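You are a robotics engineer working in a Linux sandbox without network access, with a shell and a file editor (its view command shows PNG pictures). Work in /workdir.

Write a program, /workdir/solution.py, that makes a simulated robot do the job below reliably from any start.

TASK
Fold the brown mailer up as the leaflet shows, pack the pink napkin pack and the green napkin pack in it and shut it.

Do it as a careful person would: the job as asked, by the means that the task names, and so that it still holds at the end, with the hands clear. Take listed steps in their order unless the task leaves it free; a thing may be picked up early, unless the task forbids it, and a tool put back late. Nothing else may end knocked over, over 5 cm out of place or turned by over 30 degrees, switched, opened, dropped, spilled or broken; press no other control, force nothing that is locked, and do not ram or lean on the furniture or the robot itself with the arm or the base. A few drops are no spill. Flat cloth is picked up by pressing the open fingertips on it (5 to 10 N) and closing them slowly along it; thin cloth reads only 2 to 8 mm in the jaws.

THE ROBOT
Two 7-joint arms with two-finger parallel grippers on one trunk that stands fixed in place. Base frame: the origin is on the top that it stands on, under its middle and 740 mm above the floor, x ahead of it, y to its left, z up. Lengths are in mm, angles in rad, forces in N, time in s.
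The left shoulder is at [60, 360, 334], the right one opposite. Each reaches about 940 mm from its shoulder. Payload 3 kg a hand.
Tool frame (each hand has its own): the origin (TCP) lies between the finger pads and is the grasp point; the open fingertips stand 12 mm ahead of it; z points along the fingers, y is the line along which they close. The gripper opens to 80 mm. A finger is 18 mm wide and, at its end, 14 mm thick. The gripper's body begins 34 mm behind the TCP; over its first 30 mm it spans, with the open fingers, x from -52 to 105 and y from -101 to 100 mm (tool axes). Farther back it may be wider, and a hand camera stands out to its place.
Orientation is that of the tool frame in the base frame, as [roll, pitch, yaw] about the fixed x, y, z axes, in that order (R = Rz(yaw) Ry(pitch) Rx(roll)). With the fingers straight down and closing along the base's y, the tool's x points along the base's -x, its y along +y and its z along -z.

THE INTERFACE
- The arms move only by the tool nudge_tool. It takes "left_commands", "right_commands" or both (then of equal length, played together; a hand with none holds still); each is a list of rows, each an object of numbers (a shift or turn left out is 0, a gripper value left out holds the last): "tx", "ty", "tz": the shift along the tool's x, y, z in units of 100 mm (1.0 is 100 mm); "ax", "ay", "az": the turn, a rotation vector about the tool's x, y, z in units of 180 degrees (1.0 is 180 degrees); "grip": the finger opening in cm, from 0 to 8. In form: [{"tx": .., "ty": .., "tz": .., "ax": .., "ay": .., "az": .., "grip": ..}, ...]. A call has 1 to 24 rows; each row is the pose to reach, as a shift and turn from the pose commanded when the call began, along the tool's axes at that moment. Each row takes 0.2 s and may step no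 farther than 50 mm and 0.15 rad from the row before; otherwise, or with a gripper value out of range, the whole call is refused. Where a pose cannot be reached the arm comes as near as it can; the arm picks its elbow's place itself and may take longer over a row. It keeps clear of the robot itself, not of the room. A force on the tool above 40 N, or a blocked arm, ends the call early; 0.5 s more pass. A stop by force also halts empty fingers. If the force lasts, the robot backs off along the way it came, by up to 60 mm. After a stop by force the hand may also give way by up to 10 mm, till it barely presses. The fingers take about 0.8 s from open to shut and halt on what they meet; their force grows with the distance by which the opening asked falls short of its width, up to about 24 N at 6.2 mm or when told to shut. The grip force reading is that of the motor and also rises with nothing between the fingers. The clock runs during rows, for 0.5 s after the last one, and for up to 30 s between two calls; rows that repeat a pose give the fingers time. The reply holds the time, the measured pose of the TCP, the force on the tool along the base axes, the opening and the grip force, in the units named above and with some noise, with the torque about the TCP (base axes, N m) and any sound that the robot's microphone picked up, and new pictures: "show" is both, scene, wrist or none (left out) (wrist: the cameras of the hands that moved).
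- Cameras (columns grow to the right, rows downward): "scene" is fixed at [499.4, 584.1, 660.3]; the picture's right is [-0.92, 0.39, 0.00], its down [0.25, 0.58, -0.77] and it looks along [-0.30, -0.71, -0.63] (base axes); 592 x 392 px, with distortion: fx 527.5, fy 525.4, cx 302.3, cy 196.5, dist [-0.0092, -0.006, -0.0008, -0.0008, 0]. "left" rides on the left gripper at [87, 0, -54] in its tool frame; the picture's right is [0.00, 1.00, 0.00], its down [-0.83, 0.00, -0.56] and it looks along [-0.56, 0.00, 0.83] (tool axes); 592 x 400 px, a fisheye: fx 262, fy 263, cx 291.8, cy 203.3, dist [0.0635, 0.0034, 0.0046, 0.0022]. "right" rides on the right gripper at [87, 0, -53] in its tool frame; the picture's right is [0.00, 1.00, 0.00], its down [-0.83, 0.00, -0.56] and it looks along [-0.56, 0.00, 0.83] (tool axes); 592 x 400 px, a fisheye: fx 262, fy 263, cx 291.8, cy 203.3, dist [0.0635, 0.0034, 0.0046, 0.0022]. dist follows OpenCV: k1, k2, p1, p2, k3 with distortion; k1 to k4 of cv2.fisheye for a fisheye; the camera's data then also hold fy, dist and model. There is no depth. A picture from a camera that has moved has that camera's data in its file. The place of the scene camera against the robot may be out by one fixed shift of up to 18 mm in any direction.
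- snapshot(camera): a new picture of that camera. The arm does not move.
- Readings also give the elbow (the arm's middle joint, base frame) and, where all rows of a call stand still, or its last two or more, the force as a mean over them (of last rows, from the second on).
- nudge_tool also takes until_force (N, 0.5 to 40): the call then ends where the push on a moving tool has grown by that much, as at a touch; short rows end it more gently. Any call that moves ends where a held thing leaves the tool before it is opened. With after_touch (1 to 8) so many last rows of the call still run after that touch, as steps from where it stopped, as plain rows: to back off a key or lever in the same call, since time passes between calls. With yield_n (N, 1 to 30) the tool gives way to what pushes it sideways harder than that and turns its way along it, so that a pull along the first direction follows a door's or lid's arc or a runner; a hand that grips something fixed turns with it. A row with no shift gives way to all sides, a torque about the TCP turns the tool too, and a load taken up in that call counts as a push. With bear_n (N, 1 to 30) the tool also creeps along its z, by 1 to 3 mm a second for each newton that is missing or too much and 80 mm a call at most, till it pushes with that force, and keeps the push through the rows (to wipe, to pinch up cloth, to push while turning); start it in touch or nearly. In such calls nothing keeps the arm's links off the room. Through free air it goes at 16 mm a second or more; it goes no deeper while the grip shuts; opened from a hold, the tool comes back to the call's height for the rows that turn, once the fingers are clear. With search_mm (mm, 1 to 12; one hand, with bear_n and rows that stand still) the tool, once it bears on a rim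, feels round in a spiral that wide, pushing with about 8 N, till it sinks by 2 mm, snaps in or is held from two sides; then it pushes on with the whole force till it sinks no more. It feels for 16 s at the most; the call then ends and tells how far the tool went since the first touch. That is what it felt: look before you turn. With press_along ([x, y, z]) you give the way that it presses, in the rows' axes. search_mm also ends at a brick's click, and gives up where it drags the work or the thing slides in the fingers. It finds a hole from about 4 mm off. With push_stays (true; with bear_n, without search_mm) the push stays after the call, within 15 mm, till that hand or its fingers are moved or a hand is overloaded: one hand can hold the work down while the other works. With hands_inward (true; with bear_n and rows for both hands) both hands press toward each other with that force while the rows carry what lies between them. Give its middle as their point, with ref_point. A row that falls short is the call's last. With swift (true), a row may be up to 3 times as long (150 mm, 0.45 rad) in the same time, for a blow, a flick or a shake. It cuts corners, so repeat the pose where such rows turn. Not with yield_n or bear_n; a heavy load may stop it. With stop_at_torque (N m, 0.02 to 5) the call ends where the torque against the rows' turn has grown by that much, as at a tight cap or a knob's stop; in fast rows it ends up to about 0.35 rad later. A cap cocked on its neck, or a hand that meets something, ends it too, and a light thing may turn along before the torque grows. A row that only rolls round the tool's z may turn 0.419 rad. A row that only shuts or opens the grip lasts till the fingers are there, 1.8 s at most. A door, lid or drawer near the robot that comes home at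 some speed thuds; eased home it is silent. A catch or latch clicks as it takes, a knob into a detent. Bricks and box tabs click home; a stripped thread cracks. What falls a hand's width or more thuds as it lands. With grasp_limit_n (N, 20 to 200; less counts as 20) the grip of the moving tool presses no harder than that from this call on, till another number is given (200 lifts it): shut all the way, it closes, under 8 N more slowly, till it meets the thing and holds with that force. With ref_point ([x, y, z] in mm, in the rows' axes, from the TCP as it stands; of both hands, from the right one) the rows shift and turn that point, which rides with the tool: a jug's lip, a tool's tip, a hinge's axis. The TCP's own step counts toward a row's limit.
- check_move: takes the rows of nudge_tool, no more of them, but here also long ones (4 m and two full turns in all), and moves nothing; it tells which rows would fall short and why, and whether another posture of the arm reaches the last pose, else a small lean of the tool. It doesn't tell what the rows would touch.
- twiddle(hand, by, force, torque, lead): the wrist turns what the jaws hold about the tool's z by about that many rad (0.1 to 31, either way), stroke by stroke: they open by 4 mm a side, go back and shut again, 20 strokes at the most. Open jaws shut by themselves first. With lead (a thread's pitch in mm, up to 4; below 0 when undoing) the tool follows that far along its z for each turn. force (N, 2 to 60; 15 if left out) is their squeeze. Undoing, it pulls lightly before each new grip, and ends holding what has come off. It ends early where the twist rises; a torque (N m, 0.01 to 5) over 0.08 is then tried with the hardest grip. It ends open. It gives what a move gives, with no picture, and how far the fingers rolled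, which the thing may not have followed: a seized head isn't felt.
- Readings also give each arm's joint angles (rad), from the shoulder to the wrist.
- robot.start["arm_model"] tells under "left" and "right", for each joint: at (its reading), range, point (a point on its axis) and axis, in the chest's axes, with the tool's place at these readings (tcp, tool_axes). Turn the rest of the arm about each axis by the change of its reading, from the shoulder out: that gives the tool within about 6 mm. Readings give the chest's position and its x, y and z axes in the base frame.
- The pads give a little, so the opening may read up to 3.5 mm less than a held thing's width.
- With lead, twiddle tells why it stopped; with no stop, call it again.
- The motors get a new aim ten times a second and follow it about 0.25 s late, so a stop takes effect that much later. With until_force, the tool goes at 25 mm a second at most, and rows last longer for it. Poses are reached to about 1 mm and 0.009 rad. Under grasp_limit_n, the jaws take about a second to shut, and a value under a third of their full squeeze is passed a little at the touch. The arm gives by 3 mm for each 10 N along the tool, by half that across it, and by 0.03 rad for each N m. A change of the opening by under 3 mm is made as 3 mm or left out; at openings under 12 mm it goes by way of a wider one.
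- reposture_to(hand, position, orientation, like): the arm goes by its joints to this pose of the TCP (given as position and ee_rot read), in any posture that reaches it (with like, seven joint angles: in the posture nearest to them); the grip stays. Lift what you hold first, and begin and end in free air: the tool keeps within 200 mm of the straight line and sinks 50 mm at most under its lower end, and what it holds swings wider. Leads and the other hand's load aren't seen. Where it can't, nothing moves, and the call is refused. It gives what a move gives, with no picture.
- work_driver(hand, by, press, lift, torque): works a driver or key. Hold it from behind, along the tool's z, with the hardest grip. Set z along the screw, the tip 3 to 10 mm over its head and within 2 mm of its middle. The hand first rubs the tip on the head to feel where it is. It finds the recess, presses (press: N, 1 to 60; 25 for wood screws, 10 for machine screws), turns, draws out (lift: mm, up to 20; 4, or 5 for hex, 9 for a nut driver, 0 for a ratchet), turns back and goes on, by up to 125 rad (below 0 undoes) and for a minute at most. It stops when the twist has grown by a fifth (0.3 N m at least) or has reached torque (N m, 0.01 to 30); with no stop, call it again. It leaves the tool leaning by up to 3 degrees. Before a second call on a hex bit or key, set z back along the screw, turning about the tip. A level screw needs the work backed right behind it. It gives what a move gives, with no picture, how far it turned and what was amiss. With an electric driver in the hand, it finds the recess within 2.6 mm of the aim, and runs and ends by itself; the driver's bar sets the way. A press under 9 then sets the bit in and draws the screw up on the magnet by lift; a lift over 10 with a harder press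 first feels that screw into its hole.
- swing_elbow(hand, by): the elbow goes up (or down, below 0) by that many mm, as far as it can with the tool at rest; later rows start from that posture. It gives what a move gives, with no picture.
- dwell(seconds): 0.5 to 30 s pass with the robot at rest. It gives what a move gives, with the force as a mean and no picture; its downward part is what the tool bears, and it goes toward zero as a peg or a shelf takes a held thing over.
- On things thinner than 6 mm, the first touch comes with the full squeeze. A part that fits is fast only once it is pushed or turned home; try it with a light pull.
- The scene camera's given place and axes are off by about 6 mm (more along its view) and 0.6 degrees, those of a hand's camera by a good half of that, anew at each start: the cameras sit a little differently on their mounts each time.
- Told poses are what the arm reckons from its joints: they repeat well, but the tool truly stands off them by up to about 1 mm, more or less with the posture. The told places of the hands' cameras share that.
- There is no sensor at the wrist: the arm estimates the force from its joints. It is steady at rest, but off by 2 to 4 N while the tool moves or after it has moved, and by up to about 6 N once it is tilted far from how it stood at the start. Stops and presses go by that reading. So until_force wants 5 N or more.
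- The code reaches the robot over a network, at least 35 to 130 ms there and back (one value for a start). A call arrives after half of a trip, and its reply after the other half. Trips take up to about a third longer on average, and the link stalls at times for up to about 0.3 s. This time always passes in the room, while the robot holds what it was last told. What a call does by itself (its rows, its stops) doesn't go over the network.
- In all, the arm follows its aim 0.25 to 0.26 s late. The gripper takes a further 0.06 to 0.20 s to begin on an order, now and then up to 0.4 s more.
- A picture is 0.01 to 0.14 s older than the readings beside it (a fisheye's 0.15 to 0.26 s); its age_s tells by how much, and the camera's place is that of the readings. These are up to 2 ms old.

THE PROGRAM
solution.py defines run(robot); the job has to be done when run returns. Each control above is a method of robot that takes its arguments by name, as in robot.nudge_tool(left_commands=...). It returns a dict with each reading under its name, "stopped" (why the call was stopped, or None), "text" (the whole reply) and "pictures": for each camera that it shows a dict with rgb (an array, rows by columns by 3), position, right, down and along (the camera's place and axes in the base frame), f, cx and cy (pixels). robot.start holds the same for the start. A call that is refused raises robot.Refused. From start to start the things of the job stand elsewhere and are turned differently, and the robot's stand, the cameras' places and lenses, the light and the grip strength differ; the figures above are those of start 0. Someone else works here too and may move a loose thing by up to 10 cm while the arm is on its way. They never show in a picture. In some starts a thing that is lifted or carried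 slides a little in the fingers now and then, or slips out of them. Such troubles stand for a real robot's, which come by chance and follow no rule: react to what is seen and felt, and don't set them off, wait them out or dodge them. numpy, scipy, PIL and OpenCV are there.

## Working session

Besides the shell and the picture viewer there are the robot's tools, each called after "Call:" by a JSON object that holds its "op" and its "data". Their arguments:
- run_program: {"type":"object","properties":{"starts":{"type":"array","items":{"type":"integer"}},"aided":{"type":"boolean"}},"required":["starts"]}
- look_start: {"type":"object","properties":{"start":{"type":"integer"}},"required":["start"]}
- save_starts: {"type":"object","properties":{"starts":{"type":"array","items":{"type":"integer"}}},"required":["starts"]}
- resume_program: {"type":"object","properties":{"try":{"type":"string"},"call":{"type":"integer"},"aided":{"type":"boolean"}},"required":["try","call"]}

Start 0 reads:
time_s: 0.0
left_position: [613.7, -33.3, 250.0]
left_ee_rot: [3.138, 0.0, -3.14]
left_contact_force: [0.0, 0.0, 0.0]
left_wrist_torque: [0.0, 0.0, 0.0]
left_gripper_width: 80.0
left_grip_force: 0.1
left_joint angles: [0.56, 0.475, 0.068, 1.62, -0.038, 1.051, 0.641]
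left_elbow: [241.1, 239.9, 577.1]
right_position: [71.6, -779.6, 328.8]
right_ee_rot: [3.142, -0.002, -3.138]
right_contact_force: [0.0, 0.0, 0.0]
right_wrist_torque: [0.0, 0.0, 0.0]
right_gripper_width: 80.0
right_grip_force: 0.1
right_joint angles: [-1.527, -0.382, -0.016, 2.482, -0.007, 1.044, -1.539]
right_elbow: [57.0, -318.9, 657.8]
chest position: [0.1, 0.0, 334.1]
chest axes: [[1.0, 0.0004, 0.0], [-0.0004, 1.0, 0.0], [0.0, 0.0, 1.0]]
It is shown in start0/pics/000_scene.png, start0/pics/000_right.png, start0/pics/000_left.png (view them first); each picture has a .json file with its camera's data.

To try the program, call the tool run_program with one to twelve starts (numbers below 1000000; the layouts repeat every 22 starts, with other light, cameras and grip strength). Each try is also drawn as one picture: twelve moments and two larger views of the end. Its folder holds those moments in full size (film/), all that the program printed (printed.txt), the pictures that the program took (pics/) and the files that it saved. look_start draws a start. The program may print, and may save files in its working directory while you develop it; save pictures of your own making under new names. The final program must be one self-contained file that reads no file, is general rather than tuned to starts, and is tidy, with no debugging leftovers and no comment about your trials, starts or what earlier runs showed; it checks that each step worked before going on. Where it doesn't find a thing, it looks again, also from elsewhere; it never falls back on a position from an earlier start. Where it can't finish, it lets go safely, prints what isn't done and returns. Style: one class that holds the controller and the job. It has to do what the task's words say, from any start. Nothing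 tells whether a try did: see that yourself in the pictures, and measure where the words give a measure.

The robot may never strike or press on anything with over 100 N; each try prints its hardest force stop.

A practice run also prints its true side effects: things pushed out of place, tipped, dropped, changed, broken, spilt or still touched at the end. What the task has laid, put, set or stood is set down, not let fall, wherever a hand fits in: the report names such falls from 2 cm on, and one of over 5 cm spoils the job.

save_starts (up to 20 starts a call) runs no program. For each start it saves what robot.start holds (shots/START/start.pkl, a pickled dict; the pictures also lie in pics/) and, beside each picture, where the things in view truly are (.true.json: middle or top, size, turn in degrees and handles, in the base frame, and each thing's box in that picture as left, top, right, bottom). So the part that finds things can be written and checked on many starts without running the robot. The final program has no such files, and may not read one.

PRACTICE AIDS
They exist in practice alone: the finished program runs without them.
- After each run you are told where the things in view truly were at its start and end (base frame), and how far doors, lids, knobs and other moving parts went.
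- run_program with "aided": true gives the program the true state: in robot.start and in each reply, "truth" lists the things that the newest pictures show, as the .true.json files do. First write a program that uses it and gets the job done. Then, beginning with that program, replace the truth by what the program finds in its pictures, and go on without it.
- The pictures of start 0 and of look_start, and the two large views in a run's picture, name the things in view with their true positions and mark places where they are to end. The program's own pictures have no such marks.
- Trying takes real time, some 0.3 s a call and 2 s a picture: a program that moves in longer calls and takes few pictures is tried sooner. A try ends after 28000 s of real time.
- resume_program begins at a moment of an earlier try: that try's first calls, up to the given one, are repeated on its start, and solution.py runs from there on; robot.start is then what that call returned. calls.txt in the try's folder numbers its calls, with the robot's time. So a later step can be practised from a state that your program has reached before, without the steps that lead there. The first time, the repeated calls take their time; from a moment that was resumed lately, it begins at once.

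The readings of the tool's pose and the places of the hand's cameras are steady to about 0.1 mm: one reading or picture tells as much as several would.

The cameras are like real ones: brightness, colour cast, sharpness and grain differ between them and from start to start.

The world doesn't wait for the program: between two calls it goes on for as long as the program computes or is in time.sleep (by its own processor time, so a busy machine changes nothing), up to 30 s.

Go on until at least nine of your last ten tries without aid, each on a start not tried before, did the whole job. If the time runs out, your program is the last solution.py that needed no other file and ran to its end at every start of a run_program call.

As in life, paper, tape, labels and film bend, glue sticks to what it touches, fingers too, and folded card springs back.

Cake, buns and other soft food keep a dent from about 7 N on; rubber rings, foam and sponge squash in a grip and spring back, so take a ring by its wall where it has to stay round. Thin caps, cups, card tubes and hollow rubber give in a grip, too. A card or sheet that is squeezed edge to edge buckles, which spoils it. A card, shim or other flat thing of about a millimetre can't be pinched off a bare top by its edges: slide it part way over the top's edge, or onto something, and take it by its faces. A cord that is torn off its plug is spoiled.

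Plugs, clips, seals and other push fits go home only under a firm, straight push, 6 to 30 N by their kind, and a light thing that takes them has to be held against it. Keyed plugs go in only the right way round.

```bash
cd /workdir; ls -laR . | head -50; cat start0/pics/*.json; nproc; free -g; python3 -V; pip list 2>/dev/null
```

```text
.:
total 16
drwxr-xr-x  4 agent agent 4096 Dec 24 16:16 .
drwxr-xr-x 22 root  root  4096 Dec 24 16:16 ..
drwxr-xr-x  2 agent agent 4096 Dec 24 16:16 pics
drwxr-xr-x  3 agent agent 4096 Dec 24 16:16 start0

./pics:
total 8
drwxr-xr-x 2 agent agent 4096 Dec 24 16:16 .
drwxr-xr-x 4 agent agent 4096 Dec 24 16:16 ..

./start0:
total 12
drwxr-xr-x 3 agent agent 4096 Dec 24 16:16 .
drwxr-xr-x 4 agent agent 4096 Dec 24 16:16 ..
drwxr-xr-x 2 agent agent 4096 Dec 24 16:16 pics

./start0/pics:
total 904
drwxr-xr-x 2 agent agent   4096 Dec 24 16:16 .
drwxr-xr-x 3 agent agent   4096 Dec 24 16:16 ..
-rw-r--r-- 1 agent agent    266 Jan  1  1970 000_left.json
-rw-r--r-- 1 agent agent 230360 Jan  1  1970 000_left.png
-rw-r--r-- 1 agent agent    267 Jan  1  1970 000_right.json
-rw-r--r-- 1 agent agent 296256 Jan  1  1970 000_right.png
-rw-r--r-- 1 agent agent    273 Jan  1  1970 000_scene.json
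-rw-r--r-- 1 agent agent 369703 Jan  1  1970 000_scene.png
{"position": [526.9, -33.4, 304.4], "right": [-0.0021, 1.0, 0.0036], "down": [0.8278, -0.0002, 0.561], "along": [0.561, 0.0041, -0.8278], "f": 262.0, "cx": 291.8, "cy": 203.3, "fy": 263.0, "dist": [0.0635, 0.0034, 0.0046, 0.0022], "model": "fisheye", "age_s": 0.186}{"position": [-14.8, -778.5, 383.4], "right": [-0.0033, 1.0, 0.001], "down": [0.8282, 0.0022, 0.5605], "along": [0.5605, 0.0027, -0.8282], "f": 262.0, "cx": 291.8, "cy": 203.3, "fy": 263.0, "dist": [0.0635, 0.0034, 0.0046, 0.0022], "model": "fisheye", "age_s": 0.238}{"position": [499.4, 584.1, 660.3], "right": [-0.9201, 0.3917, 0.0], "down": [0.2481, 0.583, -0.7737], "along": [-0.303, -0.7119, -0.6336], "f": 527.5, "cx": 302.3, "cy": 196.5, "fy": 525.4, "dist": [-0.0092, -0.006, -0.0008, -0.0008, 0], "model": "radial", "age_s": 0.054}2
               total        used        free      shared  buff/cache   available
Mem:               3           0           3           0           0           3
Swap:              0           0           0
Python 3.13.15
```

View /workdir/start0/pics/000_scene.png

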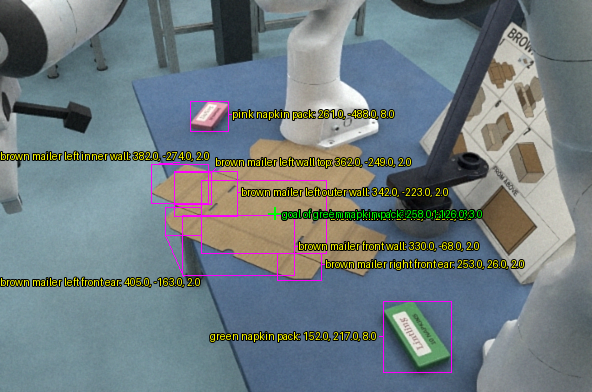

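View /workdir/start0/pics/000_left.png

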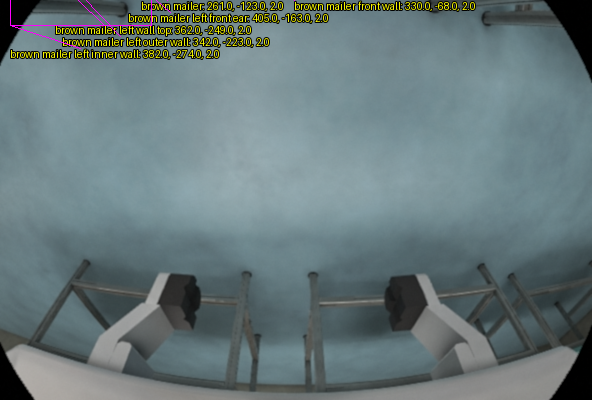

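View /workdir/start0/pics/000_right.png

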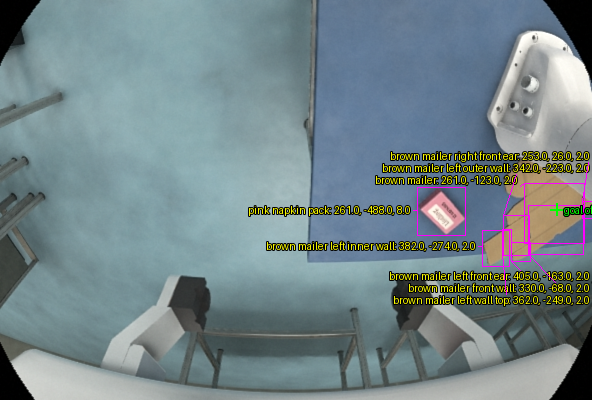

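Call:
{"op": "save_starts", "data": {"starts": [0,1,2,3,4,5,6,7,8,9,10,11,12,13,14,15,16,17,18,19]}}

```text
shots/0: start.pkl, pics/000_scene.true.json, pics/000_right.true.json, pics/000_left.true.json
shots/1: start.pkl, pics/000_scene.true.json, pics/000_right.true.json, pics/000_left.true.json
shots/2: start.pkl, pics/000_scene.true.json, pics/000_right.true.json, pics/000_left.true.json
shots/3: start.pkl, pics/000_scene.true.json, pics/000_right.true.json, pics/000_left.true.json
shots/4: start.pkl, pics/000_scene.true.json, pics/000_right.true.json, pics/000_left.true.json
shots/5: start.pkl, pics/000_scene.true.json, pics/000_right.true.json, pics/000_left.true.json
shots/6: start.pkl, pics/000_scene.true.json, pics/000_right.true.json, pics/000_left.true.json
shots/7: start.pkl, pics/000_scene.true.json, pics/000_right.true.json, pics/000_left.true.json
shots/8: start.pkl, pics/000_scene.true.json, pics/000_right.true.json, pics/000_left.true.json
shots/9: start.pkl, pics/000_scene.true.json, pics/000_right.true.json, pics/000_left.true.json
shots/10: start.pkl, pics/000_scene.true.json, pics/000_right.true.json, pics/000_left.true.json
shots/11: start.pkl, pics/000_scene.true.json, pics/000_right.true.json, pics/000_left.true.json
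shots/12: start.pkl, pics/000_scene.true.json, pics/000_right.true.json, pics/000_left.true.json
shots/13: start.pkl, pics/000_scene.true.json, pics/000_right.true.json, pics/000_left.true.json
shots/14: start.pkl, pics/000_scene.true.json, pics/000_right.true.json, pics/000_left.true.json
shots/15: start.pkl, pics/000_scene.true.json, pics/000_right.true.json, pics/000_left.true.json
shots/16: start.pkl, pics/000_scene.true.json, pics/000_right.true.json, pics/000_left.true.json
shots/17: start.pkl, pics/000_scene.true.json, pics/000_right.true.json, pics/000_left.true.json
shots/18: start.pkl, pics/000_scene.true.json, pics/000_right.true.json, pics/000_left.true.json
shots/19: start.pkl, pics/000_scene.true.json, pics/000_right.true.json, pics/000_left.true.json
```

Call:
{"op": "save_starts", "data": {"starts": [20,21,22,23]}}

```text
shots/20: start.pkl, pics/000_scene.true.json, pics/000_right.true.json, pics/000_left.true.json
shots/21: start.pkl, pics/000_scene.true.json, pics/000_right.true.json, pics/000_left.true.json
shots/22: start.pkl, pics/000_scene.true.json, pics/000_right.true.json, pics/000_left.true.json
shots/23: start.pkl, pics/000_scene.true.json, pics/000_right.true.json, pics/000_left.true.json
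```

```bash
cd /workdir; ls shots/0/pics; cat shots/0/pics/000_scene.true.json; echo; cat shots/0/pics/000_right.true.json; echo; python3 -c "
import pickle, numpy as np
d=pickle.load(open('shots/0/start.pkl','rb'))
for k,v in d.items():
    if k=='pictures':
        for c,p in v.items(): print(c,{a:(b if a!='rgb' else b.shape) for a,b in p.items()})
    else: print(k,v)
import cv2, scipy; print(cv2.__version__, scipy.__version__, np.__version__)
"; python3 -c "import matplotlib" ; python3 -c "import mujoco"
```

```text
000_left.json
000_left.png
000_left.true.json
000_right.json
000_right.png
000_right.true.json
000_scene.json
000_scene.png
000_scene.true.json
{"time_s": 0.0, "things": [{"name": "brown mailer", "centre": [261.0, -123.0, 2.0], "size": [196.0, 118.0, 3.0], "yaw": 129.0, "tilt": 0, "foot_top_z": [0.0, 3.0], "box": [201, 180, 326, 253]}, {"name": "pink napkin pack", "centre": [261.0, -488.0, 8.0], "size": [105.0, 52.0, 16.0], "yaw": -128.0, "tilt": 0, "foot_top_z": [0.0, 16.0], "box": [190, 101, 228, 131]}, {"name": "brown mailer inside", "top": [258.0, -126.0, 3.0], "size": [152.0, 91.0], "yaw": 129.0}, {"name": "green napkin pack", "centre": [152.0, 217.0, 8.0], "size": [105.0, 52.0, 16.0], "yaw": -92.0, "tilt": 0, "foot_top_z": [0.0, 16.0], "box": [383, 301, 451, 372]}, {"name": "brown mailer left front ear", "centre": [405.0, -163.0, 2.0], "handles": [[415.0, -182.0, 2.0]], "moves": "turns", "axis": [-0.78, -0.63, 0.0], "pivot": [390.0, -141.0, 2.0], "now": -0.0, "shut_open": [90.0, 0.0], "box": [165, 207, 201, 235]}, {"name": "brown mailer front wall", "centre": [330.0, -68.0, 2.0], "moves": "turns", "axis": [0.63, -0.78, 0.0], "pivot": [307.0, -86.0, 2.0], "now": 0.0, "shut_open": [90.0, 0.0], "box": [182, 215, 294, 275]}, {"name": "brown mailer left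 wall top", "centre": [362.0, -249.0, 2.0], "moves": "turns", "axis": [-0.78, -0.63, 0.0], "pivot": [360.0, -246.0, 2.0], "now": 0.0, "shut_open": [90.0, 0.0], "box": [174, 172, 211, 204]}, {"name": "brown mailer left outer wall", "centre": [342.0, -223.0, 2.0], "moves": "turns", "axis": [-0.78, -0.63, 0.0], "pivot": [323.0, -200.0, 2.0], "now": -0.0, "shut_open": [90.0, 0.0], "box": [174, 171, 237, 216]}, {"name": "brown mailer left inner wall", "centre": [382.0, -274.0, 2.0], "handles": [[396.0, -290.0, 2.0]], "moves": "turns", "axis": [-0.78, -0.63, 0.0], "pivot": [364.0, -251.0, 2.0], "now": 0.0, "shut_open": [90.0, 0.0], "box": [151, 164, 208, 203]}, {"name": "brown mailer right front ear", "centre": [253.0, 26.0, 2.0], "handles": [[237.0, 39.0, 2.0]], "moves": "turns", "axis": [0.78, 0.63, 0.0], "pivot": [271.0, 7.0, 2.0], "now": -0.0, "shut_open": [90.0, 0.0], "box": [277, 253, 321, 280]}]}
{"time_s": 0.0, "things": [{"name": "brown mailer", "centre": [261.0, -123.0, 2.0], "size": [196.0, 118.0, 3.0], "yaw": 129.0, "tilt": 0, "foot_top_z": [0.0, 3.0], "box": [524, 183, 584, 243]}, {"name": "pink napkin pack", "centre": [261.0, -488.0, 8.0], "size": [105.0, 52.0, 16.0], "yaw": -128.0, "tilt": 0, "foot_top_z": [0.0, 16.0], "box": [417, 187, 465, 235]}, {"name": "brown mailer inside", "top": [258.0, -126.0, 3.0], "size": [152.0, 91.0], "yaw": 129.0}, {"name": "green napkin pack", "centre": [152.0, 217.0, 8.0], "size": [105.0, 52.0, 16.0], "yaw": -92.0, "tilt": 0, "foot_top_z": [0.0, 16.0]}, {"name": "brown mailer left front ear", "centre": [405.0, -163.0, 2.0], "handles": [[415.0, -182.0, 2.0]], "moves": "turns", "axis": [-0.78, -0.63, 0.0], "pivot": [390.0, -141.0, 2.0], "now": -0.0, "shut_open": [90.0, 0.0], "box": [511, 242, 530, 261]}, {"name": "brown mailer front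 wall", "centre": [330.0, -68.0, 2.0], "moves": "turns", "axis": [0.63, -0.78, 0.0], "pivot": [307.0, -86.0, 2.0], "now": 0.0, "shut_open": [90.0, 0.0], "box": [528, 205, 583, 254]}, {"name": "brown mailer left wall top", "centre": [362.0, -249.0, 2.0], "moves": "turns", "axis": [-0.78, -0.63, 0.0], "pivot": [360.0, -246.0, 2.0], "now": 0.0, "shut_open": [90.0, 0.0], "box": [502, 229, 511, 255]}, {"name": "brown mailer left outer wall", "centre": [342.0, -223.0, 2.0], "moves": "turns", "axis": [-0.78, -0.63, 0.0], "pivot": [323.0, -200.0, 2.0], "now": -0.0, "shut_open": [90.0, 0.0], "box": [503, 215, 529, 255]}, {"name": "brown mailer left inner wall", "centre": [382.0, -274.0, 2.0], "handles": [[396.0, -290.0, 2.0]], "moves": "turns", "axis": [-0.78, -0.63, 0.0], "pivot": [364.0, -251.0, 2.0], "now": 0.0, "shut_open": [90.0, 0.0], "box": [482, 230, 509, 266]}, {"name": "brown mailer right front ear", "centre": [253.0, 26.0, 2.0], "handles": [[237.0, 39.0, 2.0]], "moves": "turns", "axis": [0.78, 0.63, 0.0], "pivot": [271.0, 7.0, 2.0], "now": -0.0, "shut_open": [90.0, 0.0], "box": [582, 201, 594, 218]}]}
stopped None
text time_s: 0.0
left_position: [613.7, -33.3, 250.0]
left_ee_rot: [3.138, 0.0, -3.14]
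left_contact_force: [0.0, 0.0, 0.0]
left_wrist_torque: [0.0, 0.0, 0.0]
left_gripper_width: 80.0
left_grip_force: 0.1
left_joint angles: [0.56, 0.475, 0.068, 1.62, -0.038, 1.051, 0.641]
left_elbow: [241.1, 239.9, 577.1]
right_position: [71.6, -779.6, 328.8]
right_ee_rot: [3.142, -0.002, -3.138]
right_contact_force: [0.0, 0.0, 0.0]
right_wrist_torque: [0.0, 0.0, 0.0]
right_gripper_width: 80.0
right_grip_force: 0.1
right_joint angles: [-1.527, -0.382, -0.016, 2.482, -0.007, 1.044, -1.539]
right_elbow: [57.0, -318.9, 657.8]
chest position: [0.1, 0.0, 334.1]
chest axes: [[1.0, 0.0004, 0.0], [-0.0004, 1.0, 0.0], [0.0, 0.0, 1.0]]
time_s 0.0
left_position [613.7, -33.3, 250.0]
left_ee_rot [3.138, 0.0, -3.14]
left_contact_force [0.0, 0.0, 0.0]
left_wrist_torque [0.0, 0.0, 0.0]
left_gripper_width 80.0
left_grip_force 0.1
left_joint angles [0.56, 0.475, 0.068, 1.62, -0.038, 1.051, 0.641]
left_elbow [241.1, 239.9, 577.1]
right_position [71.6, -779.6, 328.8]
right_ee_rot [3.142, -0.002, -3.138]
right_contact_force [0.0, 0.0, 0.0]
right_wrist_torque [0.0, 0.0, 0.0]
right_gripper_width 80.0
right_grip_force 0.1
right_joint angles [-1.527, -0.382, -0.016, 2.482, -0.007, 1.044, -1.539]
right_elbow [57.0, -318.9, 657.8]
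chest position [0.1, 0.0, 334.1]
chest axes [[1.0, 0.0004, 0.0], [-0.0004, 1.0, 0.0], [0.0, 0.0, 1.0]]
scene {'position': array([499.4, 584.1, 660.3]), 'right': array([-0.9201,  0.3917,  0.    ]), 'down': array([ 0.2481,  0.583 , -0.7737]), 'along': array([-0.303 , -0.7119, -0.6336]), 'f': 527.5, 'cx': 302.3, 'cy': 196.5, 'fy': 525.4, 'dist': array([-0.0092, -0.006 , -0.0008, -0.0008,  0.    ]), 'model': 'radial', 'age_s': 0.054, 'rgb': (392, 592, 3)}
right {'position': array([ -14.8, -778.5,  383.4]), 'right': array([-0.0033,  1.    ,  0.001 ]), 'down': array([0.8282, 0.0022, 0.5605]), 'along': array([ 0.5605,  0.0027, -0.8282]), 'f': 262.0, 'cx': 291.8, 'cy': 203.3, 'fy': 263.0, 'dist': array([0.0635, 0.0034, 0.0046, 0.0022]), 'model': 'fisheye', 'age_s': 0.238, 'rgb': (400, 592, 3)}
left {'position': array([526.9, -33.4, 304.4]), 'right': array([-0.0021,  1.    ,  0.0036]), 'down': array([ 8.278e-01, -2.000e-04,  5.610e-01]), 'along': array([ 0.561 ,  0.0041, -0.8278]), 'f': 262.0, 'cx': 291.8, 'cy': 203.3, 'fy': 263.0, 'dist': array([0.0635, 0.0034, 0.0046, 0.0022]), 'model': 'fisheye', 'age_s': 0.186, 'rgb': (400, 592, 3)}
arm_model {'left': {'at': [0.56095, 0.47508, 0.06772, 1.61949, -0.0384, 1.04999, 0.64141], 'range': [[-2.86234, 2.86234], [-1.72788, 1.72788], [-2.86234, 2.86234], [0.10472, 3.03687], [-2.86234, 2.86234], [-0.57596, 3.12414], [-3.64774, 2.07694]], 'point': [[60.0, 360.0, 0.0], [60.0, 360.0, 0.0], [182.4, 283.1, 281.0], [241.4, 239.4, 243.4], [543.3, 18.8, 123.2], [543.3, 18.8, 123.2], [613.8, -33.5, 16.0]], 'axis': [[0.0, 0.0, -1.0], [0.532, 0.8467, 0.0], [-0.3873, 0.2434, -0.8892], [0.5818, 0.8127, -0.031], [-0.6955, 0.5169, 0.4991], [0.5976, 0.8018, 0.0023], [0.0001, -0.003, 1.0]], 'slides': [False, False, False, False, False, False, False], 'tcp':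 [613.8, -33.2, -84.0], 'tool_axes': [[-1.0, -0.0009, 0.0001], [-0.0009, 1.0, 0.0029], [-0.0001, 0.003, -1.0]]}, 'right': {'at': [-1.52699, -0.38275, -0.01553, 2.48099, -0.00785, 1.04388, -1.5399], 'range': [[-2.86234, 2.86234], [-1.72788, 1.72788], [-2.86234, 2.86234], [0.10472, 3.03687], [-2.86234, 2.86234], [-0.57596, 3.12414], [-3.64774, 2.07694]], 'point': [[60.0, -360.0, 0.0], [60.0, -360.0, 0.0], [54.8, -242.1, 293.2], [56.9, -318.6, 324.0], [68.6, -691.7, 202.0], [68.6, -691.7, 202.0], [71.4, -779.6, 94.9]], 'axis': [[0.0, 0.0, 1.0], [0.999, 0.0437, 0.0], [-0.0163, 0.3732, 0.9276], [0.9996, 0.0293, 0.0058], [0.0282, -0.8636, -0.5033], [0.9994, 0.0332, -0.0009], [-0.0009, 0.0005, -1.0]], 'slides': [False, False, False, False, False, False, False], 'tcp': [71.3, -779.6, -5.1], 'tool_axes': [[-1.0, -0.0024, 0.0009], [-0.0024, 1.0, 0.0005], [-0.0009, 0.0005, -1.0]]}}
4.12.0 1.16.1 2.3.5Traceback (most recent call last):
  File "<string>", line 1, in <module>
    import matplotlib
ModuleNotFoundError: No module named 'matplotlib'
```

```bash
cd /workdir; mkdir -p v; python3 -c "
import cv2, numpy as np
for part in range(2):
    ims=[]
    for s in range(part*12,part*12+12):
        im=cv2.imread(f'shots/{s}/pics/000_scene.png')
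        im=cv2.resize(im,(592,400))
        cv2.putText(im,str(s),(5,30),0,1,(0,0,255),2)
        ims.append(im)
    cv2.imwrite(f'v/m{part}.png',np.vstack([np.hstack(ims[i*3:i*3+3]) for i in range(4)]))
"
```

```text
(no output)
```

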